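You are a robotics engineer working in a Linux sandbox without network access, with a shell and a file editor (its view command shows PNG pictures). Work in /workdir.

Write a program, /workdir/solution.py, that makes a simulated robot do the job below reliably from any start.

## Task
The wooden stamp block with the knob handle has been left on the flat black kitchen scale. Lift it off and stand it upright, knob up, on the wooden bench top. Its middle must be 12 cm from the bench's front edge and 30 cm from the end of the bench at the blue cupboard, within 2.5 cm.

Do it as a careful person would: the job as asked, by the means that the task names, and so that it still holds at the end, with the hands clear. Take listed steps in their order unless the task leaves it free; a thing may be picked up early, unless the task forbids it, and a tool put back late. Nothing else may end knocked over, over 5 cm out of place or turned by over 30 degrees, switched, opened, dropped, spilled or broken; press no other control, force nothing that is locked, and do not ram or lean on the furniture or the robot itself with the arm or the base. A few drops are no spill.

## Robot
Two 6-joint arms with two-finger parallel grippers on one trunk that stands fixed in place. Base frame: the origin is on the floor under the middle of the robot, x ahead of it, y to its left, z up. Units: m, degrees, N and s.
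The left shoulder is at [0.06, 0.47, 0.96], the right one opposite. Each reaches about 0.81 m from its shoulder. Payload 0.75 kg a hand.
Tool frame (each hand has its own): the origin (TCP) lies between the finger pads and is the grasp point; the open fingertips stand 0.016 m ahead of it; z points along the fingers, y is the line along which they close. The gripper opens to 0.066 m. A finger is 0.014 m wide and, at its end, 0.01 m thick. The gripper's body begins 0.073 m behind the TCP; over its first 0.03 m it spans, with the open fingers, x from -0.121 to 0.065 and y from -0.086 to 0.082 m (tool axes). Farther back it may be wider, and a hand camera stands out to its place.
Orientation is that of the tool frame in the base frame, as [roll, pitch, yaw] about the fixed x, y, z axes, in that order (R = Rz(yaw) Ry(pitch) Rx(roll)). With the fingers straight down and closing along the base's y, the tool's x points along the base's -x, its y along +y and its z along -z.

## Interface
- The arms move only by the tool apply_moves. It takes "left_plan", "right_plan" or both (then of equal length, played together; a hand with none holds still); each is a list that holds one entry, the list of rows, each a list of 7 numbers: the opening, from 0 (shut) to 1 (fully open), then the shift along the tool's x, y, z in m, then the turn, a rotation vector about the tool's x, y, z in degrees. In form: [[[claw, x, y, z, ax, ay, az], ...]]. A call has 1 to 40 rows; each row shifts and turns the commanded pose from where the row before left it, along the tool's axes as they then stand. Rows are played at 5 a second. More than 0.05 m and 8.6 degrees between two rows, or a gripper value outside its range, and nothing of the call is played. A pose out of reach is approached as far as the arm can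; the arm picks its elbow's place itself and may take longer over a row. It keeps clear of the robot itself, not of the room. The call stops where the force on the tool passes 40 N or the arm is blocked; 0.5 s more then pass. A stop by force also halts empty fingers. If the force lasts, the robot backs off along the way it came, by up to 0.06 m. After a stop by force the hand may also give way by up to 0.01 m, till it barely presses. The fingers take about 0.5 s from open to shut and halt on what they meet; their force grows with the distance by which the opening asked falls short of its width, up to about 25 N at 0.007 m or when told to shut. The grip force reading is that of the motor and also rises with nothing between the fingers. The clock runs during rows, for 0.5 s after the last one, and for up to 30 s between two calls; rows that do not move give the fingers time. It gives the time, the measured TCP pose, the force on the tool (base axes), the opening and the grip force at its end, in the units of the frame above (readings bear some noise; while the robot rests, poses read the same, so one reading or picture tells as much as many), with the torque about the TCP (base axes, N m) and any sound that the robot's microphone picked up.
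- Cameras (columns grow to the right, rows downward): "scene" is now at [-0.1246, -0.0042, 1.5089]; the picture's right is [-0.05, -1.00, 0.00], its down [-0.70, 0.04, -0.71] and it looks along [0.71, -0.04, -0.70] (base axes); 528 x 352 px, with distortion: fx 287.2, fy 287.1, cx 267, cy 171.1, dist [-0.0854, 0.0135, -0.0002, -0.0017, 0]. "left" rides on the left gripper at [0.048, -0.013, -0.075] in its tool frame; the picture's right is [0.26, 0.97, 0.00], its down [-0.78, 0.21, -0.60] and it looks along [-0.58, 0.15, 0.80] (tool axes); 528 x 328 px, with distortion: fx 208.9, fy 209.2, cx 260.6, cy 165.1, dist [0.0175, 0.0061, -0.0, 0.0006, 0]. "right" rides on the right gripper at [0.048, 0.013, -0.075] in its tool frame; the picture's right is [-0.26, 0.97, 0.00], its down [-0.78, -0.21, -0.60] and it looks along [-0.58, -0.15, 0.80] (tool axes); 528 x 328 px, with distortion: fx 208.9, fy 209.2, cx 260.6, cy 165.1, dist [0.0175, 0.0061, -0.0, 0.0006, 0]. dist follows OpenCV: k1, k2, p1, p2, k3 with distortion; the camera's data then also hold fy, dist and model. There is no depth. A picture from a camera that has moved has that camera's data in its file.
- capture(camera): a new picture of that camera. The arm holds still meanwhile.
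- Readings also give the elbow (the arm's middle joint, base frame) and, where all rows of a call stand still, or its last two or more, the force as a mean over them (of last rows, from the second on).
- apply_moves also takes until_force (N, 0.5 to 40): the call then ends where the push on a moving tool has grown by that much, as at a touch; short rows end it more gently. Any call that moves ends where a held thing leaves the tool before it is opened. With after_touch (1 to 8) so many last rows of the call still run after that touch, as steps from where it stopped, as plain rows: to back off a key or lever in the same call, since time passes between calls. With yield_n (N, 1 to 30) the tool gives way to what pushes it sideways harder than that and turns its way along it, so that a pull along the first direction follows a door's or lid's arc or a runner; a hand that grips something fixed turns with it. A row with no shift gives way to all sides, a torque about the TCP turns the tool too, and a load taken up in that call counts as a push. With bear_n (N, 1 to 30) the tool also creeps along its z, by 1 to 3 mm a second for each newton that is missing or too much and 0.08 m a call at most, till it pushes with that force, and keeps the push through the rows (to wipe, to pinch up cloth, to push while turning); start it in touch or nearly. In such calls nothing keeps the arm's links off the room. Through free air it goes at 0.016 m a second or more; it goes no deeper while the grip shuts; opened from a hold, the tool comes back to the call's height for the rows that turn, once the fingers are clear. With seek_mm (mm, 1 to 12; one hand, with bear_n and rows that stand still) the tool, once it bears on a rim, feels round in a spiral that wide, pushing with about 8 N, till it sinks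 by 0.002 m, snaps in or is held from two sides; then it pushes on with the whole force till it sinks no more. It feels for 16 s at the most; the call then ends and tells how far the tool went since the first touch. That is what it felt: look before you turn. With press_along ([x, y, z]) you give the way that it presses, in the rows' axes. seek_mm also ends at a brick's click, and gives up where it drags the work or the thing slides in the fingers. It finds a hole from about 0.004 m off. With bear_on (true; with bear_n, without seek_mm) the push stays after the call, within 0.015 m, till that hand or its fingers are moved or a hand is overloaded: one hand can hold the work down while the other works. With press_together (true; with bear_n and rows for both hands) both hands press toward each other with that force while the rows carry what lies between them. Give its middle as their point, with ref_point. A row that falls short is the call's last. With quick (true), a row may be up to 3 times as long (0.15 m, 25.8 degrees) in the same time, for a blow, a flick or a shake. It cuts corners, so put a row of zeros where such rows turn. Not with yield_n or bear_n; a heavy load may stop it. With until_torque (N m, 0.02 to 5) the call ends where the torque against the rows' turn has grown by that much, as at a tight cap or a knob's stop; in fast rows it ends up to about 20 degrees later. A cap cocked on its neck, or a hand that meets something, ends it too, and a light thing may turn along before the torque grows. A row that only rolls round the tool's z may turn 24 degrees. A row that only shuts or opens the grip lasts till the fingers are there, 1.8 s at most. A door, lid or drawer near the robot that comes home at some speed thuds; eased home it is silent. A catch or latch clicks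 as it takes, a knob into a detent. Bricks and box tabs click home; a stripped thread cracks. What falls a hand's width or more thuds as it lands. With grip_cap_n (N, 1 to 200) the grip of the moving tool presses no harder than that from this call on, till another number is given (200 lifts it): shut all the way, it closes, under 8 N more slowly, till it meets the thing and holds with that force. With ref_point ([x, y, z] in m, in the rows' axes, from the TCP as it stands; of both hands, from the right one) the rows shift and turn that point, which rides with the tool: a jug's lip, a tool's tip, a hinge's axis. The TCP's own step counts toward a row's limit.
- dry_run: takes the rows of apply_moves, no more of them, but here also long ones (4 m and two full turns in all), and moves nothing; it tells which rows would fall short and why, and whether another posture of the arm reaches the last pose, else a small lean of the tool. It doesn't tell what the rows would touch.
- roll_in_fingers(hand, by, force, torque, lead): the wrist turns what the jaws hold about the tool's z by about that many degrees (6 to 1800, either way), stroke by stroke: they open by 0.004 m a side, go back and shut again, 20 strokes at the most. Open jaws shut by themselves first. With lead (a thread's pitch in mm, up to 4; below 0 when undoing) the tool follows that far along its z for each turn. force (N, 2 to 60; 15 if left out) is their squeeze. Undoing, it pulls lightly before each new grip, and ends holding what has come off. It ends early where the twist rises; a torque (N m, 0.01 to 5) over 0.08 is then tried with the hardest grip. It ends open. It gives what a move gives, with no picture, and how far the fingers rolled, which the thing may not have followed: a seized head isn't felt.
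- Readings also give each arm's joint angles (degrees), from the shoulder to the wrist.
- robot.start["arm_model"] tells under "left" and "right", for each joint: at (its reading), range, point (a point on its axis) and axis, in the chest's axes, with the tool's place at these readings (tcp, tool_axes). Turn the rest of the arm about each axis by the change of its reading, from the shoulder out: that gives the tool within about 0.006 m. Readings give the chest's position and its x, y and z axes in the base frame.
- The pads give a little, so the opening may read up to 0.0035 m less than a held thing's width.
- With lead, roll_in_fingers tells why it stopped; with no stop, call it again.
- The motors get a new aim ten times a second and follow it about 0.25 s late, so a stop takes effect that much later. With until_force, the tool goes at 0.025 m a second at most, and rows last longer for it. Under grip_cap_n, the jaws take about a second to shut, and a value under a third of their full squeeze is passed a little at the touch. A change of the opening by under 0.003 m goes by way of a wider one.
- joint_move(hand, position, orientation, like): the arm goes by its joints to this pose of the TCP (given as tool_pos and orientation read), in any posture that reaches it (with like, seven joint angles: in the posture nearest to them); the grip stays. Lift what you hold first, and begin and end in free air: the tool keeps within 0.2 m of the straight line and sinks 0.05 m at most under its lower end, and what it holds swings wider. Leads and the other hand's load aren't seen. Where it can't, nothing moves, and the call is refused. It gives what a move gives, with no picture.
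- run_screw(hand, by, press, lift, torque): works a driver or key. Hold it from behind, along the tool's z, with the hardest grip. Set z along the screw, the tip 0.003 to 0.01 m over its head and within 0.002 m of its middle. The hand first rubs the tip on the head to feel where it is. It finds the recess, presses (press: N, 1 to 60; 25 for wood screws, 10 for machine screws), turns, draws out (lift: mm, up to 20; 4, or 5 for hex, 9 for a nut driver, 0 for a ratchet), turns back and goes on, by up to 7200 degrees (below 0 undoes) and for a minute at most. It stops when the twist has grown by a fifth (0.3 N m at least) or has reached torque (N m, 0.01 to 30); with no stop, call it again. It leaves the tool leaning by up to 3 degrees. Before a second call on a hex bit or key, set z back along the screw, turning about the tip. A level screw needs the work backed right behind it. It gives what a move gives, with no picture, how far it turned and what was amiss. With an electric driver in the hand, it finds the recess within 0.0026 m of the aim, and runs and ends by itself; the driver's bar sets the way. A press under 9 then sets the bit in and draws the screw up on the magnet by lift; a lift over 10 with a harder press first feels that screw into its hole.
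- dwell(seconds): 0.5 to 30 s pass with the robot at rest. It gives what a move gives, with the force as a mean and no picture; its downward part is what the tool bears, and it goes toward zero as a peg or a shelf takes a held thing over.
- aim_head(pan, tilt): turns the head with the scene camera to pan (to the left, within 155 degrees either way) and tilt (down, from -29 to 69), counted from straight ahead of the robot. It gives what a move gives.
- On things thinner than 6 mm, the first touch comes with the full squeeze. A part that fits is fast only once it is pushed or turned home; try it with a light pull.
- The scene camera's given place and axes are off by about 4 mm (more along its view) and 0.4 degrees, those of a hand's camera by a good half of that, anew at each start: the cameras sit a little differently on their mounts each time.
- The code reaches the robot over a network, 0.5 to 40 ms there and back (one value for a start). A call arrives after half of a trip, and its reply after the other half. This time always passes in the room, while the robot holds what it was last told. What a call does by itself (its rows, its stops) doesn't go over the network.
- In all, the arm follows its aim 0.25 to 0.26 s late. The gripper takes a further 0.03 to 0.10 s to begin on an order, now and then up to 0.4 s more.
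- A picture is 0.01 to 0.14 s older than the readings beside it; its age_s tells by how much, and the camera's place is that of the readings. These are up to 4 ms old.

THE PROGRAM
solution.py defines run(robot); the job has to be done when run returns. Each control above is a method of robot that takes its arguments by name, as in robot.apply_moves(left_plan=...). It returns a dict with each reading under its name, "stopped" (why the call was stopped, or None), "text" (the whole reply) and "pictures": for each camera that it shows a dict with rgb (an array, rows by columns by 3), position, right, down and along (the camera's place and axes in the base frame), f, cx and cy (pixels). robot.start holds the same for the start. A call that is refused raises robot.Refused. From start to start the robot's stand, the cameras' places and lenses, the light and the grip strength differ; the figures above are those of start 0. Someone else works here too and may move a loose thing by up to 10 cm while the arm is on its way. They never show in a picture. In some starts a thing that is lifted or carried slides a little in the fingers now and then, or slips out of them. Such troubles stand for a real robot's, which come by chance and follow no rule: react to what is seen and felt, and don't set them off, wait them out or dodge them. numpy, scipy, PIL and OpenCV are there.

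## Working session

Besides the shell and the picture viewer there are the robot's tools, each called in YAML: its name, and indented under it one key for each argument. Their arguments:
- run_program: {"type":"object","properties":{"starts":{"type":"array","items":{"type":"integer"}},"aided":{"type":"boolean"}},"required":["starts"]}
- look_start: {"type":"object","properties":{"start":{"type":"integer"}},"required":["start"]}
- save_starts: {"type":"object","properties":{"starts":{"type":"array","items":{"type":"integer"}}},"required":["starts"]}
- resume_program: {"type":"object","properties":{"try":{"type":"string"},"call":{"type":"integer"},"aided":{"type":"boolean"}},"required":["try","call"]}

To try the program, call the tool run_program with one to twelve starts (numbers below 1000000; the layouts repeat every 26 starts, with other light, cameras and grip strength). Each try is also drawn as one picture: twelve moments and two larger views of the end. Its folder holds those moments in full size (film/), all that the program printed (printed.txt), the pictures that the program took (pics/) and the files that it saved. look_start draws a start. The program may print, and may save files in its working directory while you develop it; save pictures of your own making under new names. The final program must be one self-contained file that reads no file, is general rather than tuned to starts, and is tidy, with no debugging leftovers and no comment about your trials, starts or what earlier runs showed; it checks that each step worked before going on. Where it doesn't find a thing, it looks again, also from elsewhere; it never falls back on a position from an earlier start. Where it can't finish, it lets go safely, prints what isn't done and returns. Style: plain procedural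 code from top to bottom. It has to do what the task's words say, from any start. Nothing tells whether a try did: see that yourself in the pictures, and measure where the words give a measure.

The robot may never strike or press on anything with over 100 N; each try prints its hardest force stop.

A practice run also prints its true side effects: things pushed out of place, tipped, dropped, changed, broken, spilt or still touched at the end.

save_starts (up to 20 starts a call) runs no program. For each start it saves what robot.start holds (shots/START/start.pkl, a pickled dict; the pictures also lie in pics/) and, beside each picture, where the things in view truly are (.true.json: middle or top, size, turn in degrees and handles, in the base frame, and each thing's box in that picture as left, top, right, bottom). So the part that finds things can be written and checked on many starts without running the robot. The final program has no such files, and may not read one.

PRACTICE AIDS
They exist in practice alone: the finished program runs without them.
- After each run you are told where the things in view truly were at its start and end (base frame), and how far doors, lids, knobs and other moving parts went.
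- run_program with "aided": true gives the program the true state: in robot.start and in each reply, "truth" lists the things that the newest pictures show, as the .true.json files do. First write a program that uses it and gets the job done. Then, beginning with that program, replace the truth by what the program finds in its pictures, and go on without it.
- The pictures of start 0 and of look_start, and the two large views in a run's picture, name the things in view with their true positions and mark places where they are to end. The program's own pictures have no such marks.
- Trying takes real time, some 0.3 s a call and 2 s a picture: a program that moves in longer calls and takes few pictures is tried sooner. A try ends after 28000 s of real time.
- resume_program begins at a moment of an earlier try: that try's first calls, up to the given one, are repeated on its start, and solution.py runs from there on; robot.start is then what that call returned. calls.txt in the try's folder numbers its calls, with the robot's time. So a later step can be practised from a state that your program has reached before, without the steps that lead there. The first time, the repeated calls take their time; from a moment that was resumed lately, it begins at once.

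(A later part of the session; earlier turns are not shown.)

run_program:
  starts: [1,2,3,4,5,6,7,8,9,10,11,12]
  aided: true

```text
start 1: the program ran to its end; ended at 29 s after 26 calls; force stops 0; side effects: none; picture: runs/005_start1/film.png
truly, at the start (base frame, m): rubber stamp middle [0.512, 0.2, 0.957], turned 0.0 degrees; packing bench top top [0.669, 0.4, 0.9], turned -90.0 degrees; kitchen scale tare button middle [0.408, 0.145, 0.919], slid to -0.0 (shut 0.0, open 0.002); kitchen scale middle [0.494, 0.2, 0.909], turned -90.0 degrees; lot card middle [0.434, 0.43, 0.901], turned -90.0 degrees; lot card middle [0.444, 0.58, 0.901], turned -86.0 degrees; large sizing ring middle [0.71, 0.136, 0.949], turned 0.0 degrees; right packing bench drawer middle [0.542, 0.071, 0.778], slid to 0.0 (shut 0.0, open 0.415); marker pen middle [0.724, 0.3, 0.909], turned -82.0 degrees; ink pad middle [0.634, 0.54, 0.908], turned 0.0 degrees
truly, at the end (base frame, m): rubber stamp middle [0.468, -0.05, 0.939], turned -21.0 degrees; packing bench top top [0.669, 0.4, 0.9], turned -90.0 degrees; lot card middle [0.434, 0.43, 0.901], turned -90.0 degrees; lot card middle [0.444, 0.58, 0.901], turned -86.0 degrees; kitchen scale tare button middle [0.408, 0.145, 0.919], slid to -0.0 (shut 0.0, open 0.002); kitchen scale middle [0.494, 0.2, 0.909], turned -90.0 degrees; ink pad middle [0.634, 0.54, 0.908], turned 0.0 degrees
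truly, parts that move: kitchen scale tare button slides from 0 (shut) to 2 (open) mm: -0 at the start, -0 to -0 on the way, -0 at the end; right packing bench drawer slides from 0 (shut) to 415 (open) mm: 0 at the start, 0 to 0 on the way, 0 at the end
.0 1 []
lift 12.9 at [0.5157 0.1978 0.9931] err [-0.0004  0.0006 -0.0163] F [-2.7, 1.7, -9.0] w 0.0295 28.9 None | knob [0.513, 0.198, 0.992] rel [-0.003  0.    -0.001] 0.0 2 []
carry 14.2 at [0.5044 0.1394 0.9988] err [0.0003 0.004  0.0003] F [-13.6, 9.9, -4.4] w 0.0295 28.6 None | knob [0.502, 0.14, 0.997] rel [-0.002  0.001 -0.002] -6.0 1 []
carry 15.5 at [0.4923 0.0776 0.9968] err [ 0.0003  0.004  -0.0009] F [-13.4, 12.8, -4.2] w 0.0295 28.8 None | knob [0.49, 0.077, 0.995] rel [-0.002 -0.001 -0.002] -12.0 1 []
carry 16.9 at [0.4798 0.0151 0.9943] err [-0.0002  0.0033 -0.0025] F [-14.4, 16.3, -5.1] w 0.0295 28.7 None | knob [0.477, 0.014, 0.993] rel [-0.003 -0.001 -0.001] -17.0 1 []
carry 18.2 at [ 0.47   -0.0465  0.994 ] err [ 0.002   0.0035 -0.002 ] F [-15.6, 21.1, -6.4] w 0.0295 28.9 None | knob [0.467, -0.047, 0.993] rel [-0.003 -0.001 -0.001] -21.0 1 []
low 19.3 at [ 0.4704 -0.0487  0.9779] err [0.0024 0.0013 0.0049] F [3.0, -3.7, 6.1] w 0.0295 29.5 None | knob [0.468, -0.049, 0.976] rel [-0.002 -0.    -0.002] -21.0 1 []
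touch 22.1 at [ 0.4708 -0.0496  0.9622] err [0.0028 0.0004 0.0212] F [-6.0, 5.7, -2.5] w 0.0295 28.8 stopped in row 11 (left hand): the force on the tool changed by as much as was asked; the commanded pose now lies on the row's line, as far along as the tool got | knob [0.468, -0.05, 0.961] rel [-0.003 -0.    -0.001] -21.0 1 []
.5, -0.1, 179.9]
right_contact_force: [1.8, -1.0, 0.8]
right_ft_torque: [0.09, -0.03, 0.07]
right_gripper_width: 0.066
right_grasp_force: 0.1
right_joint angles: [22.8, -33.6, 0.0, 109.3, 0.5, 104.3, 23.0]
right_elbow: [-0.0436, -0.5166, 1.2425]
left joints allow a turn about the tool's z of: [170.0, -170.0]
chest position: [-0.0, 0.0001, 0.96]
chest axes: [[1.0, 0.0, 0.0], [0.0, 1.0, 0.0], [0.0, 0.0, 1.0]]
head pan, tilt: [0.0, 47.9]
stopped in row 11 (left hand): the force on the tool changed by as much as was asked; the commanded pose now lies on the row's line, as far along as the tool got
open 24.2 at [ 0.4692 -0.0487  0.9645] err [-0.0016  0.0009  0.0023] F [-14.6, 16.4, -5.8] w 0.0654 0.0 None | knob [0.468, -0.05, 0.961] rel [-0.001 -0.001 -0.004] -21.0 0 []
back 25.5 at [ 0.4446 -0.0175  1.0058] err [ 0.0016 -0.0033 -0.01  ] F [14.2, -17.8, 1.5] w 0.0654 0.0 None | knob [0.468, -0.05, 0.961] rel [ 0.023 -0.032 -0.045] -21.0 0 []
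parkL 29.3 at [0.3008 0.4165 1.125 ] err [ 0.0008 -0.0035  0.005 ] F [1.1, -1.2, -7.2] w 0.0654 0.0 None | knob [0.468, -0.05, 0.961] rel [ 0.167 -0.466 -0.164] -21.0 0 []

start 2: the program ran to its end; ended at 29 s after 26 calls; force stops 0; side effects: none; picture: runs/005_start2/film.png
truly, at the start (base frame, m): rubber stamp middle [0.462, 0.2, 0.957], turned 0.0 degrees; packing bench top top [0.619, 0.4, 0.9], turned -90.0 degrees; kitchen scale tare button middle [0.358, 0.145, 0.919], slid to -0.0 (shut 0.0, open 0.002); kitchen scale middle [0.444, 0.2, 0.909], turned -90.0 degrees; lot card middle [0.384, 0.43, 0.901], turned -90.0 degrees; right packing bench drawer middle [0.492, 0.071, 0.778], slid to 0.0 (shut 0.0, open 0.415); small onion middle [0.657, -0.094, 0.938], turned 0.0 degrees; large sizing ring middle [0.66, 0.136, 0.949], turned 0.0 degrees; onion middle [0.666, -0.024, 0.941], turned 0.0 degrees; onion middle [0.664, -0.191, 0.939], turned 0.0 degrees; lot card middle [0.394, 0.58, 0.901], turned -86.0 degrees
truly, at the end (base frame, m): rubber stamp middle [0.422, -0.041, 0.939], turned -20.0 degrees; packing bench top top [0.619, 0.4, 0.9], turned -90.0 degrees; lot card middle [0.384, 0.43, 0.901], turned -90.0 degrees; lot card middle [0.394, 0.58, 0.901], turned -86.0 degrees; kitchen scale middle [0.444, 0.2, 0.909], turned -90.0 degrees; kitchen scale tare button middle [0.358, 0.145, 0.919], slid to -0.0 (shut 0.0, open 0.002); ink pad middle [0.584, 0.54, 0.908], turned 0.0 degrees; marker pen middle [0.674, 0.3, 0.909], turned -82.0 degrees
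truly, parts that move: kitchen scale tare button slides from 0 (shut) to 2 (open) mm: -0 at the start, -0 to -0 on the way, -0 at the end; right packing bench drawer slides from 0 (shut) to 415 (open) mm: 0 at the start, 0 to 0 on the way, 0 at the end
 0 []
lift 13.6 at [0.4645 0.1971 0.9917] err [-0.0022  0.0022 -0.0161] F [0.6, 1.0, -10.3] w 0.0296 32.8 None | knob [0.466, 0.2, 0.991] rel [ 0.002  0.003 -0.001] 1.0 1 []
carry 15.0 at [0.452  0.1384 0.9972] err [-0.0025  0.0047 -0.0001] F [-8.5, 8.5, -0.8] w 0.0296 32.6 None | knob [0.453, 0.142, 0.997] rel [ 0.001  0.004 -0.   ] -5.0 0 []
carry 16.3 at [0.4419 0.0766 0.998 ] err [-0.0004  0.0041  0.0011] F [-11.4, 12.7, -4.3] w 0.0296 32.3 None | knob [0.444, 0.082, 0.997] rel [ 0.002  0.005 -0.001] -11.0 0 []
carry 17.6 at [0.4293 0.0156 0.9967] err [-0.0009  0.0044  0.0003] F [-11.6, 15.0, -5.0] w 0.0296 32.6 None | knob [0.432, 0.021, 0.995] rel [ 0.003  0.005 -0.002] -15.0 0 []
carry 18.9 at [ 0.418  -0.0461  0.9973] err [0.     0.0039 0.0013] F [-12.3, 19.1, -4.6] w 0.0296 32.6 None | knob [0.422, -0.039, 0.996] rel [ 0.004  0.007 -0.001] -20.0 0 []
low 20.1 at [ 0.4192 -0.049   0.9801] err [0.0012 0.001  0.0071] F [2.4, -2.4, 6.5] w 0.0296 32.6 None | knob [0.423, -0.042, 0.979] rel [ 0.004  0.007 -0.001] -20.0 1 []
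touch 23.0 at [ 0.4184 -0.0482  0.9628] err [0.0004 0.0018 0.0218] F [-7.6, 10.5, -4.5] w 0.0296 32.6 stopped in row 12 (left hand): the force on the tool changed by as much as was asked; the commanded pose now lies on the row's line, as far along as the tool got | knob [0.422, -0.042, 0.961] rel [ 0.004  0.006 -0.002] -20.0 1 []
 -0.4, 179.8]
right_contact_force: [0.9, -2.7, 0.0]
right_ft_torque: [0.1, -0.1, 0.06]
right_gripper_width: 0.0659
right_grasp_force: 0.0
right_joint angles: [22.9, -33.3, 0.0, 108.7, 0.6, 104.9, 23.2]
right_elbow: [-0.0472, -0.5135, 1.2421]
left joints allow a turn about the tool's z of: [170.0, -170.0]
chest position: [0.0001, 0.0001, 0.9602]
chest axes: [[1.0, 0.0, 0.0], [0.0, 1.0, 0.0], [0.0, 0.0, 1.0]]
head pan, tilt: [0.0, 48.0]
stopped in row 12 (left hand): the force on the tool changed by as much as was asked; the commanded pose now lies on the row's line, as far along as the tool got
open 24.2 at [ 0.4162 -0.0488  0.9625] err [-0.0022 -0.0006 -0.0003] F [-2.8, 3.3, -1.3] w 0.0657 0.1 None | knob [0.422, -0.041, 0.961] rel [ 0.006  0.008 -0.002] -20.0 0 []
back 25.5 at [ 0.3941 -0.0154  1.0045] err [ 0.0012 -0.0043 -0.0119] F [10.2, -17.1, -0.8] w 0.0657 0.1 None | knob [0.422, -0.041, 0.961] rel [ 0.028 -0.026 -0.043] -20.0 0 []
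parkL 29.3 at [0.3038 0.4194 1.1177] err [ 0.0038 -0.0006 -0.0023] F [6.4, -1.9, 0.3] w 0.0657 0.0 None | knob [0.422, -0.041, 0.961] rel [ 0.118 -0.46  -0.157] -20.0 0 []

start 3: the program ran to its end; ended at 29 s after 26 calls; force stops 0; side effects: none; picture: runs/005_start3/film.png
truly, at the start (base frame, m): rubber stamp middle [0.462, 0.15, 0.957], turned 0.0 degrees; packing bench top top [0.619, 0.35, 0.9], turned -90.0 degrees; kitchen scale tare button middle [0.358, 0.095, 0.919], slid to -0.0 (shut 0.0, open 0.002); lot card middle [0.394, 0.53, 0.901], turned -86.0 degrees; microfibre cloth middle [0.485, 0.919, 0.903]; kitchen scale middle [0.444, 0.15, 0.909], turned -90.0 degrees; left packing bench drawer middle [0.492, 0.679, 0.778], slid to 0.0 (shut 0.0, open 0.415); right packing bench drawer middle [0.492, 0.021, 0.778], slid to 0.0 (shut 0.0, open 0.415); scrubbing brush middle [0.674, 0.683, 0.942], turned -90.0 degrees; lot card middle [0.384, 0.38, 0.901], turned -90.0 degrees; small onion middle [0.657, -0.144, 0.938], turned 0.0 degrees; ink pad middle [0.584, 0.49, 0.908], turned 0.0 degrees; onion middle [0.666, -0.074, 0.941], turned 0.0 degrees; large sizing ring middle [0.66, 0.086, 0.949], turned 0.0 degrees; onion middle [0.664, -0.241, 0.939], turned 0.0 degrees; hand brush middle [0.709, 0.95, 0.939], turned -90.0 degrees
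truly, at the end (base frame, m): rubber stamp middle [0.421, -0.094, 0.939], turned -18.0 degrees; packing bench top top [0.619, 0.35, 0.9], turned -90.0 degrees; lot card middle [0.384, 0.38, 0.901], turned -90.0 degrees; lot card middle [0.394, 0.53, 0.901], turned -86.0 degrees; ink pad middle [0.584, 0.49, 0.908], turned 0.0 degrees; kitchen scale middle [0.444, 0.15, 0.909], turned -90.0 degrees
truly, parts that move: kitchen scale tare button slides from 0 (shut) to 2 (open) mm: -0 at the start, -0 to -0 on the way, -0 at the end; left packing bench drawer slides from 0 (shut) to 415 (open) mm: 0 at the start, 0 to 0 on the way, 0 at the end; right packing bench drawer slides from 0 (shut) to 415 (open) mm: 0 at the start, 0 to 0 on the way, 0 at the end
0.002] 1.0 0 []
lift 14.5 at [0.464  0.1489 0.9911] err [-0.001   0.0028 -0.024 ] F [-1.4, 1.8, -9.5] w 0.0299 33.6 None | knob [0.466, 0.151, 0.993] rel [0.002 0.002 0.002] 1.0 1 []
carry 15.8 at [0.4514 0.0894 0.9932] err [-0.0019  0.0048 -0.0096] F [-12.9, 12.4, -4.0] w 0.0299 32.5 None | knob [0.454, 0.092, 0.995] rel [0.003 0.003 0.002] -4.0 0 []
carry 17.2 at [0.4403 0.0273 0.9896] err [-0.0012  0.0042 -0.0109] F [-12.6, 14.5, -4.2] w 0.0299 33.1 None | knob [0.443, 0.03, 0.992] rel [0.003 0.003 0.002] -10.0 0 []
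carry 18.5 at [ 0.4297 -0.034   0.9844] err [-0.0001  0.0045 -0.0139] F [-14.1, 19.3, -4.9] w 0.0299 32.5 None | knob [0.432, -0.031, 0.987] rel [0.002 0.003 0.003] -14.0 0 []
carry 19.8 at [ 0.4188 -0.0953  0.9803] err [ 0.0008  0.0047 -0.0157] F [-16.1, 25.2, -6.6] w 0.0299 32.9 None | knob [0.421, -0.093, 0.983] rel [0.002 0.002 0.003] -18.0 0 []
low 21.0 at [ 0.4193 -0.0979  0.9646] err [ 0.0013  0.0021 -0.0084] F [3.1, -4.4, 6.3] w 0.0299 33.4 None | knob [0.422, -0.096, 0.967] rel [0.003 0.002 0.002] -18.0 1 []
touch 22.7 at [ 0.4186 -0.0969  0.9583] err [0.0006 0.0031 0.0173] F [-11.2, 20.0, -5.5] w 0.0299 33.1 stopped in row 6 (left hand): the force on the tool changed by as much as was asked; the commanded pose now lies on the row's line, as far along as the tool got | knob [0.421, -0.095, 0.961] rel [0.002 0.002 0.003] -18.0 1 []
9.6, 0.0, 179.7]
right_contact_force: [0.2, -2.6, 0.2]
right_ft_torque: [0.1, 0.03, 0.05]
right_gripper_width: 0.066
right_grasp_force: 0.1
right_joint angles: [22.7, -33.4, 0.0, 108.8, 0.4, 104.4, 23.0]
right_elbow: [-0.0428, -0.5137, 1.2414]
left joints allow a turn about the tool's z of: [170.0, -170.0]
chest position: [-0.0, -0.0002, 0.9601]
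chest axes: [[1.0, 0.0, 0.0], [0.0, 1.0, 0.0], [0.0, 0.0, 1.0]]
head pan, tilt: [0.0, 47.9]
stopped in row 6 (left hand): the force on the tool changed by as much as was asked; the commanded pose now lies on the row's line, as far along as the tool got
open 24.0 at [ 0.4183 -0.0991  0.9546] err [-0.0003 -0.0022 -0.0037] F [10.3, -17.9, 3.7] w 0.0657 0.0 None | knob [0.421, -0.094, 0.961] rel [0.003 0.005 0.006] -18.0 0 []
back 25.3 at [ 0.3961 -0.0642  1.    ] err [ 0.0014 -0.0054 -0.0119] F [12.6, -22.1, 0.8] w 0.0657 0.0 None | knob [0.421, -0.094, 0.961] rel [ 0.025 -0.03  -0.039] -18.0 0 []
parkL 29.4 at [0.3022 0.4195 1.1175] err [ 0.0022 -0.0005 -0.0025] F [4.4, -2.0, -4.3] w 0.0657 0.1 None | knob [0.421, -0.094, 0.961] rel [ 0.119 -0.514 -0.156] -18.0 0 []

start 4: the program ran to its end; ended at 29 s after 26 calls; force stops 0; side effects: none; picture: runs/005_start4/film.png
truly, at the start (base frame, m): rubber stamp middle [0.512, 0.2, 0.957], turned 0.0 degrees; packing bench top top [0.669, 0.4, 0.9], turned -90.0 degrees; kitchen scale tare button middle [0.408, 0.145, 0.919], slid to -0.0 (shut 0.0, open 0.002); kitchen scale middle [0.494, 0.2, 0.909], turned -90.0 degrees; lot card middle [0.434, 0.43, 0.901], turned -90.0 degrees; lot card middle [0.444, 0.58, 0.901], turned -86.0 degrees; large sizing ring middle [0.71, 0.136, 0.949], turned 0.0 degrees; right packing bench drawer middle [0.542, 0.071, 0.778], slid to 0.0 (shut 0.0, open 0.415); marker pen middle [0.724, 0.3, 0.909], turned -82.0 degrees; ink pad middle [0.634, 0.54, 0.908], turned 0.0 degrees; small onion middle [0.707, -0.094, 0.938], turned 0.0 degrees
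truly, at the end (base frame, m): rubber stamp middle [0.467, -0.046, 0.939], turned -21.0 degrees; packing bench top top [0.669, 0.4, 0.9], turned -90.0 degrees; lot card middle [0.434, 0.43, 0.901], turned -90.0 degrees; lot card middle [0.444, 0.58, 0.901], turned -86.0 degrees; kitchen scale middle [0.494, 0.2, 0.909], turned -90.0 degrees; ink pad middle [0.634, 0.54, 0.908], turned 0.0 degrees
truly, parts that move: kitchen scale tare button slides from 0 (shut) to 2 (open) mm: -0 at the start, -0 to -0 on the way, -0 at the end; right packing bench drawer slides from 0 (shut) to 415 (open) mm: 0 at the start, 0 to 0 on the way, 0 at the end
lift 13.7 at [0.5154 0.1973 0.9952] err [-0.0014  0.001  -0.0176] F [-2.3, 0.8, -10.2] w 0.0298 22.8 None | knob [0.513, 0.199, 0.992] rel [-0.002  0.002 -0.003] 0.0 2 []
carry 15.1 at [0.502  0.1388 1.0011] err [-0.0026  0.0041  0.    ] F [-15.1, 11.0, -4.5] w 0.0298 23.0 None | knob [0.499, 0.141, 0.998] rel [-0.003  0.002 -0.003] -6.0 0 []
carry 16.4 at [0.4918 0.0772 0.9965] err [-0.0006  0.0041 -0.0029] F [-15.3, 13.8, -4.8] w 0.0298 22.5 None | knob [0.49, 0.079, 0.993] rel [-0.002  0.002 -0.004] -11.0 0 []
carry 17.8 at [0.4797 0.0148 0.9954] err [-0.0005  0.0032 -0.0023] F [-15.7, 17.6, -4.7] w 0.0298 23.3 None | knob [0.477, 0.017, 0.992] rel [-0.003  0.002 -0.003] -16.0 0 []
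carry 19.1 at [ 0.4684 -0.0481  0.9939] err [ 0.0004  0.0019 -0.0021] F [-17.0, 23.1, -7.5] w 0.0298 23.0 None | knob [0.466, -0.045, 0.99] rel [-0.002  0.003 -0.004] -21.0 0 []
low 20.3 at [ 0.4694 -0.0506  0.9781] err [ 0.0014 -0.0006  0.0051] F [3.8, -5.8, 5.8] w 0.0298 22.6 None | knob [0.468, -0.048, 0.974] rel [-0.001  0.003 -0.004] -21.0 1 []
touch 21.4 at [ 0.4688 -0.0495  0.9745] err [0.0008 0.0005 0.0335] F [-14.0, 19.0, -6.4] w 0.0298 22.8 stopped in row 3 (left hand): the force on the tool changed by as much as was asked; the commanded pose now lies on the row's line, as far along as the tool got | knob [0.467, -0.047, 0.971] rel [-0.002  0.003 -0.004] -21.0 1 []
9.4, -0.2, 179.8]
right_contact_force: [1.3, -1.5, -0.5]
right_ft_torque: [0.11, -0.06, 0.07]
right_gripper_width: 0.0659
right_grasp_force: 0.1
right_joint angles: [23.0, -33.3, 0.0, 108.9, 0.7, 104.4, 23.3]
right_elbow: [-0.0453, -0.5162, 1.2441]
left joints allow a turn about the tool's z of: [170.0, -170.0]
chest position: [0.0, 0.0, 0.9601]
chest axes: [[1.0, 0.0, 0.0], [0.0, 1.0, 0.0], [0.0, 0.0, 1.0]]
head pan, tilt: [0.0, 48.1]
stopped in row 3 (left hand): the force on the tool changed by as much as was asked; the commanded pose now lies on the row's line, as far along as the tool got
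open 23.6 at [ 0.4678 -0.0505  0.9746] err [-0.001  -0.001   0.0001] F [-8.4, 9.5, -3.4] w 0.0658 0.1 None | knob [0.467, -0.046, 0.961] rel [-0.001  0.005 -0.014] -21.0 0 []
back 24.9 at [ 0.4429 -0.0168  1.0175] err [ 0.0019 -0.0027 -0.0106] F [15.4, -19.2, 2.6] w 0.0658 0.1 None | knob [0.467, -0.046, 0.961] rel [ 0.024 -0.029 -0.057] -21.0 0 []
parkL 28.7 at [0.3074 0.4212 1.1203] err [0.0074 0.0012 0.0003] F [10.2, -2.7, 5.8] w 0.0658 0.1 None | knob [0.467, -0.046, 0.961] rel [ 0.16  -0.467 -0.159] -21.0 0 []

start 5: the program ran to its end; ended at 29 s after 26 calls; force stops 0; side effects: none; picture: runs/005_start5/film.png
truly, at the start (base frame, m): rubber stamp middle [0.462, 0.2, 0.957], turned 0.0 degrees; packing bench top top [0.619, 0.4, 0.9], turned -90.0 degrees; kitchen scale tare button middle [0.358, 0.145, 0.919], slid to -0.0 (shut 0.0, open 0.002); kitchen scale middle [0.444, 0.2, 0.909], turned -90.0 degrees; lot card middle [0.384, 0.43, 0.901], turned -90.0 degrees; right packing bench drawer middle [0.492, 0.071, 0.778], slid to 0.0 (shut 0.0, open 0.415); large sizing ring middle [0.66, 0.136, 0.949], turned 0.0 degrees; small onion middle [0.657, -0.094, 0.938], turned 0.0 degrees; onion middle [0.666, -0.024, 0.941], turned 0.0 degrees; onion middle [0.664, -0.191, 0.939], turned 0.0 degrees
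truly, at the end (base frame, m): rubber stamp middle [0.411, -0.056, 0.939], turned -20.0 degrees; packing bench top top [0.619, 0.4, 0.9], turned -90.0 degrees; lot card middle [0.384, 0.43, 0.901], turned -90.0 degrees; lot card middle [0.394, 0.58, 0.901], turned -86.0 degrees; kitchen scale middle [0.444, 0.2, 0.909], turned -90.0 degrees; kitchen scale tare button middle [0.358, 0.145, 0.919], slid to -0.0 (shut 0.0, open 0.002); ink pad middle [0.584, 0.54, 0.908], turned 0.0 degrees; marker pen middle [0.674, 0.3, 0.909], turned -82.0 degrees
truly, parts that move: kitchen scale tare button slides from 0 (shut) to 2 (open) mm: -0 at the start, -0 to -0 on the way, -0 at the end; right packing bench drawer slides from 0 (shut) to 415 (open) mm: 0 at the start, 0 to 0 on the way, 0 at the end

lift 13.5 at [0.4644 0.1984 0.9908] err [-0.0019  0.0001 -0.017 ] F [0.3, -1.7, -9.5] w 0.0292 31.4 None | knob [0.459, 0.193, 0.991] rel [-0.005 -0.005  0.   ] 1.0 2 []
carry 14.8 at [0.4526 0.1399 0.9968] err [-0.0016  0.0037 -0.0005] F [-10.3, 9.7, -1.0] w 0.0292 31.0 None | knob [0.446, 0.133, 0.997] rel [-0.007 -0.007  0.   ] -6.0 0 []
carry 16.1 at [0.4412 0.0772 0.9971] err [-0.0009  0.003   0.0002] F [-11.2, 12.4, -3.5] w 0.0292 31.9 None | knob [0.434, 0.07, 0.997] rel [-0.007 -0.007 -0.   ] -11.0 0 []
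carry 17.4 at [0.4308 0.0152 0.9976] err [0.0007 0.0031 0.0012] F [-11.3, 14.8, -4.5] w 0.0292 31.4 None | knob [0.424, 0.008, 0.997] rel [-0.007 -0.007 -0.001] -16.0 0 []
carry 18.7 at [ 0.4184 -0.0471  0.9957] err [ 0.0004  0.0029 -0.0003] F [-11.3, 18.5, -4.0] w 0.0292 30.7 None | knob [0.411, -0.055, 0.996] rel [-0.007 -0.008  0.   ] -20.0 0 []
low 19.9 at [ 0.4198 -0.0502  0.9787] err [ 0.0018 -0.0002  0.0057] F [2.1, -1.6, 5.8] w 0.0292 31.1 None | knob [0.412, -0.057, 0.978] rel [-0.008 -0.007 -0.001] -20.0 0 []
touch 22.9 at [ 0.4196 -0.0489  0.9617] err [0.0016 0.0011 0.0207] F [-7.7, 12.8, -4.4] w 0.0292 30.9 stopped in row 12 (left hand): the force on the tool changed by as much as was asked; the commanded pose now lies on the row's line, as far along as the tool got | knob [0.412, -0.057, 0.961] rel [-0.008 -0.008 -0.001] -20.0 1 []
-0.4, 179.8]
right_contact_force: [2.3, -1.8, 0.4]
right_ft_torque: [0.11, -0.01, 0.01]
right_gripper_width: 0.0661
right_grasp_force: 0.0
right_joint angles: [22.2, -33.3, 0.0, 108.8, 0.5, 104.7, 22.4]
right_elbow: [-0.0455, -0.5093, 1.2412]
left joints allow a turn about the tool's z of: [170.0, -170.0]
chest position: [-0.0, -0.0001, 0.9598]
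chest axes: [[1.0, 0.0, 0.0], [0.0, 1.0, 0.0], [0.0, 0.0, 1.0]]
head pan, tilt: [0.0, 48.0]
stopped in row 12 (left hand): the force on the tool changed by as much as was asked; the commanded pose now lies on the row's line, as far along as the tool got
open 24.1 at [ 0.4181 -0.05    0.9634] err [-0.0015 -0.0011  0.0017] F [-1.1, 1.0, 1.4] w 0.0659 0.0 None | knob [0.411, -0.056, 0.961] rel [-0.007 -0.006 -0.002] -20.0 0 []
back 25.4 at [ 0.3954 -0.0155  1.0025] err [ 0.0013 -0.0037 -0.0128] F [11.2, -17.2, -0.1] w 0.0659 0.1 None | knob [0.411, -0.056, 0.961] rel [ 0.016 -0.04  -0.041] -20.0 0 []
parkL 29.1 at [0.3033 0.4197 1.1171] err [ 0.0033 -0.0003 -0.0029] F [2.5, -2.4, -7.9] w 0.0659 0.0 None | knob [0.411, -0.056, 0.961] rel [ 0.108 -0.476 -0.156] -20.0 0 []

start 6: the program ran to its end; ended at 31 s after 26 calls; force stops 0; side effects: none; picture: runs/005_start6/film.png
truly, at the start (base frame, m): rubber stamp middle [0.462, 0.15, 0.957], turned 0.0 degrees; packing bench top top [0.619, 0.35, 0.9], turned -90.0 degrees; kitchen scale tare button middle [0.358, 0.095, 0.919], slid to -0.0 (shut 0.0, open 0.002); kitchen scale middle [0.444, 0.15, 0.909], turned -90.0 degrees; lot card middle [0.384, 0.38, 0.901], turned -90.0 degrees; right packing bench drawer middle [0.492, 0.021, 0.778], slid to 0.0 (shut 0.0, open 0.415); large sizing ring middle [0.66, 0.086, 0.949], turned 0.0 degrees; small onion middle [0.657, -0.144, 0.938], turned 0.0 degrees; onion middle [0.666, -0.074, 0.941], turned 0.0 degrees; lot card middle [0.394, 0.53, 0.901], turned -86.0 degrees; marker pen middle [0.674, 0.25, 0.909], turned -82.0 degrees; onion middle [0.664, -0.241, 0.939], turned 0.0 degrees
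truly, at the end (base frame, m): rubber stamp middle [0.409, -0.103, 0.939], turned -20.0 degrees; packing bench top top [0.619, 0.35, 0.9], turned -90.0 degrees; lot card middle [0.384, 0.38, 0.901], turned -90.0 degrees; lot card middle [0.394, 0.53, 0.901], turned -86.0 degrees; ink pad middle [0.584, 0.49, 0.908], turned 0.0 degrees; kitchen scale middle [0.444, 0.15, 0.909], turned -90.0 degrees
truly, parts that move: kitchen scale tare button slides from 0 (shut) to 2 (open) mm: -0 at the start, -0 to -0 on the way, -0 at the end; right packing bench drawer slides from 0 (shut) to 415 (open) mm: 0 at the start, 0 to 0 on the way, 0 at the end
lift 14.7 at [0.4647 0.1472 0.99  ] err [-0.0016  0.0012 -0.0175] F [0.7, -0.7, -8.3] w 0.0296 33.2 None | knob [0.456, 0.143, 0.99] rel [-0.009 -0.004  0.   ] 0.0 2 []
carry 16.1 at [0.4527 0.0888 0.998 ] err [-0.0015  0.0043  0.0009] F [-10.3, 9.1, -2.4] w 0.0296 33.0 None | knob [0.444, 0.085, 0.997] rel [-0.009 -0.004 -0.001] -6.0 1 []
carry 17.4 at [0.4406 0.0252 0.9976] err [-0.0016  0.0022  0.0009] F [-11.3, 13.8, -3.5] w 0.0296 32.3 None | knob [0.432, 0.021, 0.996] rel [-0.009 -0.004 -0.002] -11.0 1 []
carry 18.8 at [ 0.4299 -0.0359  0.9965] err [-0.0002  0.0026  0.0001] F [-11.1, 16.0, -3.6] w 0.0296 33.3 None | knob [0.421, -0.04, 0.994] rel [-0.009 -0.004 -0.003] -15.0 1 []
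carry 20.1 at [ 0.4176 -0.0972  0.9962] err [-0.0004  0.0028  0.0002] F [-14.5, 20.7, -5.6] w 0.0296 32.4 None | knob [0.409, -0.101, 0.994] rel [-0.009 -0.004 -0.002] -19.0 1 []
low 21.3 at [ 0.4183 -0.1     0.977 ] err [0.0003 0.     0.004 ] F [0.8, -3.7, 5.8] w 0.0296 32.9 None | knob [0.41, -0.104, 0.974] rel [-0.008 -0.004 -0.003] -19.0 1 []
touch 24.0 at [ 0.4183 -0.0996  0.9639] err [0.0003 0.0004 0.0229] F [-8.1, 11.1, -3.4] w 0.0296 32.7 stopped in row 11 (left hand): the force on the tool changed by as much as was asked; the commanded pose now lies on the row's line, as far along as the tool got | knob [0.409, -0.104, 0.961] rel [-0.009 -0.004 -0.003] -19.0 1 []
 -0.1, 179.9]
right_contact_force: [2.7, 1.4, 4.6]
right_ft_torque: [-0.18, 0.37, -0.02]
right_gripper_width: 0.0662
right_grasp_force: 0.0
right_joint angles: [23.0, -33.9, 0.0, 109.0, 0.8, 104.7, 23.2]
right_elbow: [-0.0506, -0.5162, 1.2441]
left joints allow a turn about the tool's z of: [170.0, -170.0]
chest position: [0.0003, -0.0, 0.9601]
chest axes: [[1.0, 0.0, 0.0], [0.0, 1.0, 0.0], [0.0, 0.0, 1.0]]
head pan, tilt: [0.1, 48.0]
stopped in row 11 (left hand): the force on the tool changed by as much as was asked; the commanded pose now lies on the row's line, as far along as the tool got
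open 25.3 at [ 0.4184 -0.0983  0.9648] err [0.0001 0.0013 0.0009] F [-10.1, 14.8, -4.0] w 0.0657 0.0 None | knob [0.409, -0.103, 0.961] rel [-0.009 -0.005 -0.004] -20.0 0 []
back 26.6 at [ 0.3966 -0.0637  1.0054] err [ 0.0022 -0.0022 -0.0121] F [12.3, -19.5, 0.5] w 0.0657 0.0 None | knob [0.409, -0.103, 0.961] rel [ 0.012 -0.039 -0.044] -20.0 0 []
parkL 30.6 at [0.2996 0.4193 1.1229] err [-0.0004 -0.0007  0.0029] F [2.0, -1.0, -6.0] w 0.0657 0.0 None | knob [0.409, -0.103, 0.961] rel [ 0.109 -0.522 -0.162] -20.0 0 []

start 7: the program ran to its end; ended at 30 s after 26 calls; force stops 0; side effects: none; picture: runs/005_start7/film.png
truly, at the start (base frame, m): rubber stamp middle [0.512, 0.2, 0.957], turned 0.0 degrees; packing bench top top [0.669, 0.4, 0.9], turned -90.0 degrees; kitchen scale tare button middle [0.408, 0.145, 0.919], slid to -0.0 (shut 0.0, open 0.002); kitchen scale middle [0.494, 0.2, 0.909], turned -90.0 degrees; lot card middle [0.434, 0.43, 0.901], turned -90.0 degrees; large sizing ring middle [0.71, 0.136, 0.949], turned 0.0 degrees; right packing bench drawer middle [0.542, 0.071, 0.778], slid to 0.0 (shut 0.0, open 0.415); lot card middle [0.444, 0.58, 0.901], turned -86.0 degrees; marker pen middle [0.724, 0.3, 0.909], turned -82.0 degrees; ink pad middle [0.634, 0.54, 0.908], turned 0.0 degrees
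truly, at the end (base frame, m): rubber stamp middle [0.468, -0.046, 0.939], turned -22.0 degrees; packing bench top top [0.669, 0.4, 0.9], turned -90.0 degrees; lot card middle [0.434, 0.43, 0.901], turned -90.0 degrees; lot card middle [0.444, 0.58, 0.901], turned -86.0 degrees; kitchen scale middle [0.494, 0.2, 0.909], turned -90.0 degrees; ink pad middle [0.634, 0.54, 0.908], turned 0.0 degrees
truly, parts that move: kitchen scale tare button slides from 0 (shut) to 2 (open) mm: -0 at the start, -0 to -0 on the way, -0 at the end; right packing bench drawer slides from 0 (shut) to 415 (open) mm: 0 at the start, 0 to 0 on the way, 0 at the end
ft 13.2 at [0.5136 0.1973 0.9893] err [-0.0025 -0.0004 -0.0186] F [-0.2, -0.3, -9.0] w 0.0296 32.4 None | knob [0.512, 0.2, 0.989] rel [-0.002  0.003 -0.   ] 0.0 2 []
carry 14.6 at [0.5027 0.1398 0.9971] err [-0.0014  0.004  -0.0003] F [-12.8, 9.8, -3.9] w 0.0296 32.8 None | knob [0.502, 0.143, 0.997] rel [-0.001  0.003 -0.   ] -6.0 0 []
carry 15.9 at [0.4899 0.0759 0.997 ] err [-0.0021  0.0021  0.0001] F [-12.7, 11.9, -3.5] w 0.0296 32.5 None | knob [0.489, 0.079, 0.997] rel [-0.001  0.003  0.   ] -12.0 0 []
carry 17.3 at [0.4775 0.0138 0.9954] err [-0.0025  0.0019 -0.0011] F [-12.6, 14.5, -4.0] w 0.0296 32.2 None | knob [0.477, 0.017, 0.995] rel [-0.001  0.003 -0.   ] -17.0 0 []
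carry 18.6 at [ 0.4674 -0.0472  0.9959] err [-0.0006  0.0028 -0.0001] F [-13.8, 18.5, -5.4] w 0.0296 32.8 None | knob [0.468, -0.044, 0.995] rel [ 0.001  0.003 -0.001] -21.0 0 []
low 19.9 at [ 0.4682 -0.0493  0.9777] err [0.0002 0.0007 0.0047] F [2.7, -3.6, 5.4] w 0.0296 32.8 None | knob [0.468, -0.046, 0.977] rel [-0.     0.003 -0.001] -21.0 0 []
touch 23.1 at [ 0.4681 -0.0499  0.9623] err [0.0001 0.0001 0.0213] F [-11.1, 13.0, -5.5] w 0.0296 33.1 stopped in row 14 (left hand): the force on the tool changed by as much as was asked; the commanded pose now lies on the row's line, as far along as the tool got | knob [0.468, -0.046, 0.962] rel [-0.     0.004 -0.   ] -21.0 1 []
179.6, -0.1, 179.9]
right_contact_force: [2.0, -1.8, 0.7]
right_ft_torque: [0.12, -0.06, 0.08]
right_gripper_width: 0.066
right_grasp_force: 0.0
right_joint angles: [23.2, -33.8, 0.0, 108.8, 0.5, 105.0, 23.4]
right_elbow: [-0.0469, -0.5163, 1.2419]
left joints allow a turn about the tool's z of: [170.0, -170.0]
chest position: [-0.0, 0.0, 0.96]
chest axes: [[1.0, 0.0, 0.0], [0.0, 1.0, 0.0], [0.0, 0.0, 1.0]]
head pan, tilt: [0.1, 48.1]
stopped in row 14 (left hand): the force on the tool changed by as much as was asked; the commanded pose now lies on the row's line, as far along as the tool got
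open 25.2 at [ 0.4677 -0.0491  0.9671] err [-0.0004  0.0008  0.0048] F [-13.2, 16.7, -3.6] w 0.0659 0.0 None | knob [0.468, -0.046, 0.961] rel [ 0.     0.003 -0.006] -22.0 0 []
back 26.6 at [ 0.4425 -0.0169  1.0039] err [ 0.0022 -0.0024 -0.012 ] F [12.9, -18.0, 1.2] w 0.0659 0.0 None | knob [0.468, -0.046, 0.961] rel [ 0.026 -0.029 -0.043] -22.0 0 []
parkL 30.3 at [0.2987 0.4181 1.1222] err [-0.0013 -0.0019  0.0022] F [1.8, -1.1, -5.1] w 0.0659 0.1 None | knob [0.468, -0.046, 0.961] rel [ 0.169 -0.464 -0.161] -22.0 0 []

start 8: the program ran to its end; ended at 29 s after 26 calls; force stops 0; side effects: none; picture: runs/005_start8/film.png
truly, at the start (base frame, m): rubber stamp middle [0.462, 0.2, 0.957], turned 0.0 degrees; packing bench top top [0.619, 0.4, 0.9], turned -90.0 degrees; kitchen scale tare button middle [0.358, 0.145, 0.919], slid to -0.0 (shut 0.0, open 0.002); kitchen scale middle [0.444, 0.2, 0.909], turned -90.0 degrees; lot card middle [0.384, 0.43, 0.901], turned -90.0 degrees; large sizing ring middle [0.66, 0.136, 0.949], turned 0.0 degrees; right packing bench drawer middle [0.492, 0.071, 0.778], slid to 0.0 (shut 0.0, open 0.415); small onion middle [0.657, -0.094, 0.938], turned 0.0 degrees; marker pen middle [0.674, 0.3, 0.909], turned -82.0 degrees; onion middle [0.666, -0.024, 0.941], turned 0.0 degrees; onion middle [0.664, -0.191, 0.939], turned 0.0 degrees
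truly, at the end (base frame, m): rubber stamp middle [0.414, -0.053, 0.939], turned -21.0 degrees; packing bench top top [0.619, 0.4, 0.9], turned -90.0 degrees; lot card middle [0.384, 0.43, 0.901], turned -90.0 degrees; lot card middle [0.394, 0.58, 0.901], turned -86.0 degrees; kitchen scale middle [0.444, 0.2, 0.909], turned -90.0 degrees; kitchen scale tare button middle [0.358, 0.145, 0.919], slid to -0.0 (shut 0.0, open 0.002); ink pad middle [0.584, 0.54, 0.908], turned 0.0 degrees; marker pen middle [0.674, 0.3, 0.909], turned -82.0 degrees
truly, parts that move: kitchen scale tare button slides from 0 (shut) to 2 (open) mm: -0 at the start, -0 to -0 on the way, -0 at the end; right packing bench drawer slides from 0 (shut) to 415 (open) mm: 0 at the start, 0 to 0 on the way, 0 at the end

lift 13.3 at [0.464  0.1983 0.9923] err [-0.0016  0.0021 -0.0171] F [-0.9, 1.4, -10.8] w 0.0293 31.8 None | knob [0.459, 0.194, 0.99] rel [-0.005 -0.004 -0.002] 1.0 2 []
carry 14.7 at [0.451  0.1374 0.9988] err [-0.0027  0.0027  0.0003] F [-11.0, 11.2, -2.9] w 0.0293 32.5 None | knob [0.446, 0.133, 0.996] rel [-0.005 -0.004 -0.003] -6.0 0 []
carry 16.0 at [0.4403 0.0776 0.9967] err [-0.0015  0.0045 -0.001 ] F [-11.5, 13.2, -5.9] w 0.0293 31.8 None | knob [0.435, 0.074, 0.994] rel [-0.005 -0.004 -0.003] -12.0 0 []
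carry 17.3 at [0.4297 0.0152 0.9961] err [-0.0002  0.0036 -0.0007] F [-13.1, 16.2, -5.8] w 0.0293 31.5 None | knob [0.425, 0.012, 0.993] rel [-0.005 -0.003 -0.003] -16.0 0 []
carry 18.6 at [ 0.4183 -0.0467  0.9952] err [ 0.0003  0.0033 -0.0008] F [-12.8, 20.7, -6.2] w 0.0293 32.4 None | knob [0.413, -0.05, 0.992] rel [-0.005 -0.003 -0.003] -20.0 1 []
low 19.8 at [ 0.42   -0.0493  0.9794] err [0.002  0.0007 0.0064] F [3.3, -3.4, 6.0] w 0.029 32.5 None | knob [0.415, -0.052, 0.977] rel [-0.005 -0.003 -0.002] -21.0 1 []
touch 22.6 at [ 0.4198 -0.0497  0.9637] err [0.0018 0.0003 0.0227] F [-6.5, 9.8, -4.5] w 0.0291 31.7 stopped in row 12 (left hand): the force on the tool changed by as much as was asked; the commanded pose now lies on the row's line, as far along as the tool got | knob [0.414, -0.053, 0.961] rel [-0.006 -0.003 -0.003] -21.0 0 []
0, 179.9]
right_contact_force: [1.8, 1.4, 5.0]
right_ft_torque: [-0.25, 0.34, -0.06]
right_gripper_width: 0.0662
right_grasp_force: 0.0
right_joint angles: [22.5, -33.3, 0.0, 108.8, 0.7, 104.2, 22.7]
right_elbow: [-0.0478, -0.5122, 1.2427]
left joints allow a turn about the tool's z of: [170.0, -170.0]
chest position: [-0.0001, -0.0001, 0.9603]
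chest axes: [[1.0, 0.0, 0.0], [0.0, 1.0, 0.0], [0.0, 0.0, 1.0]]
head pan, tilt: [0.1, 47.9]
stopped in row 12 (left hand): the force on the tool changed by as much as was asked; the commanded pose now lies on the row's line, as far along as the tool got
open 23.9 at [ 0.4172 -0.0492  0.9676] err [-0.0026  0.0005  0.0039] F [-8.4, 10.6, -2.2] w 0.0662 0.1 None | knob [0.414, -0.053, 0.961] rel [-0.003 -0.004 -0.007] -21.0 0 []
back 25.2 at [ 0.3957 -0.0173  1.0079] err [ 0.0014 -0.0047 -0.0094] F [12.1, -19.1, 0.1] w 0.0662 0.1 None | knob [0.414, -0.053, 0.961] rel [ 0.018 -0.036 -0.047] -21.0 0 []
parkL 28.9 at [0.3027 0.4185 1.1219] err [ 0.0027 -0.0015  0.0019] F [4.1, -1.6, -4.9] w 0.0662 0.0 None | knob [0.414, -0.053, 0.961] rel [ 0.111 -0.472 -0.161] -21.0 0 []

start 9: the program ran to its end; ended at 30 s after 26 calls; force stops 0; side effects: none; picture: runs/005_start9/film.png
truly, at the start (base frame, m): rubber stamp middle [0.512, 0.2, 0.957], turned 0.0 degrees; packing bench top top [0.669, 0.4, 0.9], turned -90.0 degrees; kitchen scale tare button middle [0.408, 0.145, 0.919], slid to -0.0 (shut 0.0, open 0.002); lot card middle [0.444, 0.58, 0.901], turned -86.0 degrees; microfibre cloth middle [0.535, 0.969, 0.903]; kitchen scale middle [0.494, 0.2, 0.909], turned -90.0 degrees; left packing bench drawer middle [0.542, 0.729, 0.778], slid to 0.0 (shut 0.0, open 0.415); lot card middle [0.434, 0.43, 0.901], turned -90.0 degrees; right packing bench drawer middle [0.542, 0.071, 0.778], slid to 0.0 (shut 0.0, open 0.415); small onion middle [0.707, -0.094, 0.938], turned 0.0 degrees; ink pad middle [0.634, 0.54, 0.908], turned 0.0 degrees
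truly, at the end (base frame, m): rubber stamp middle [0.464, -0.047, 0.939], turned -20.0 degrees; packing bench top top [0.669, 0.4, 0.9], turned -90.0 degrees; lot card middle [0.434, 0.43, 0.901], turned -90.0 degrees; lot card middle [0.444, 0.58, 0.901], turned -86.0 degrees; kitchen scale tare button middle [0.408, 0.145, 0.919], slid to -0.0 (shut 0.0, open 0.002); kitchen scale middle [0.494, 0.2, 0.909], turned -90.0 degrees; ink pad middle [0.634, 0.54, 0.908], turned 0.0 degrees
truly, parts that move: kitchen scale tare button slides from 0 (shut) to 2 (open) mm: -0 at the start, -0 to -0 on the way, -0 at the end; left packing bench drawer slides from 0 (shut) to 415 (open) mm: 0 at the start, 0 to 0 on the way, 0 at the end; right packing bench drawer slides from 0 (shut) to 415 (open) mm: 0 at the start, 0 to 0 on the way, 0 at the end
ift 15.1 at [0.5164 0.1995 0.9918] err [-0.0019  0.0015 -0.0232] F [-2.7, 1.6, -8.0] w 0.0291 32.7 None | knob [0.514, 0.197, 0.992] rel [-0.002 -0.003  0.   ] 0.0 2 []
carry 16.5 at [0.5016 0.1421 0.9934] err [-0.0041  0.0061 -0.0093] F [-12.6, 9.3, -1.8] w 0.0291 32.2 None | knob [0.499, 0.14, 0.993] rel [-0.003 -0.002 -0.   ] -5.0 1 []
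carry 17.8 at [0.49   0.0786 0.991 ] err [-0.0031  0.0046 -0.0095] F [-12.9, 13.4, -4.5] w 0.0291 32.8 None | knob [0.487, 0.077, 0.991] rel [-0.003 -0.002  0.   ] -11.0 1 []
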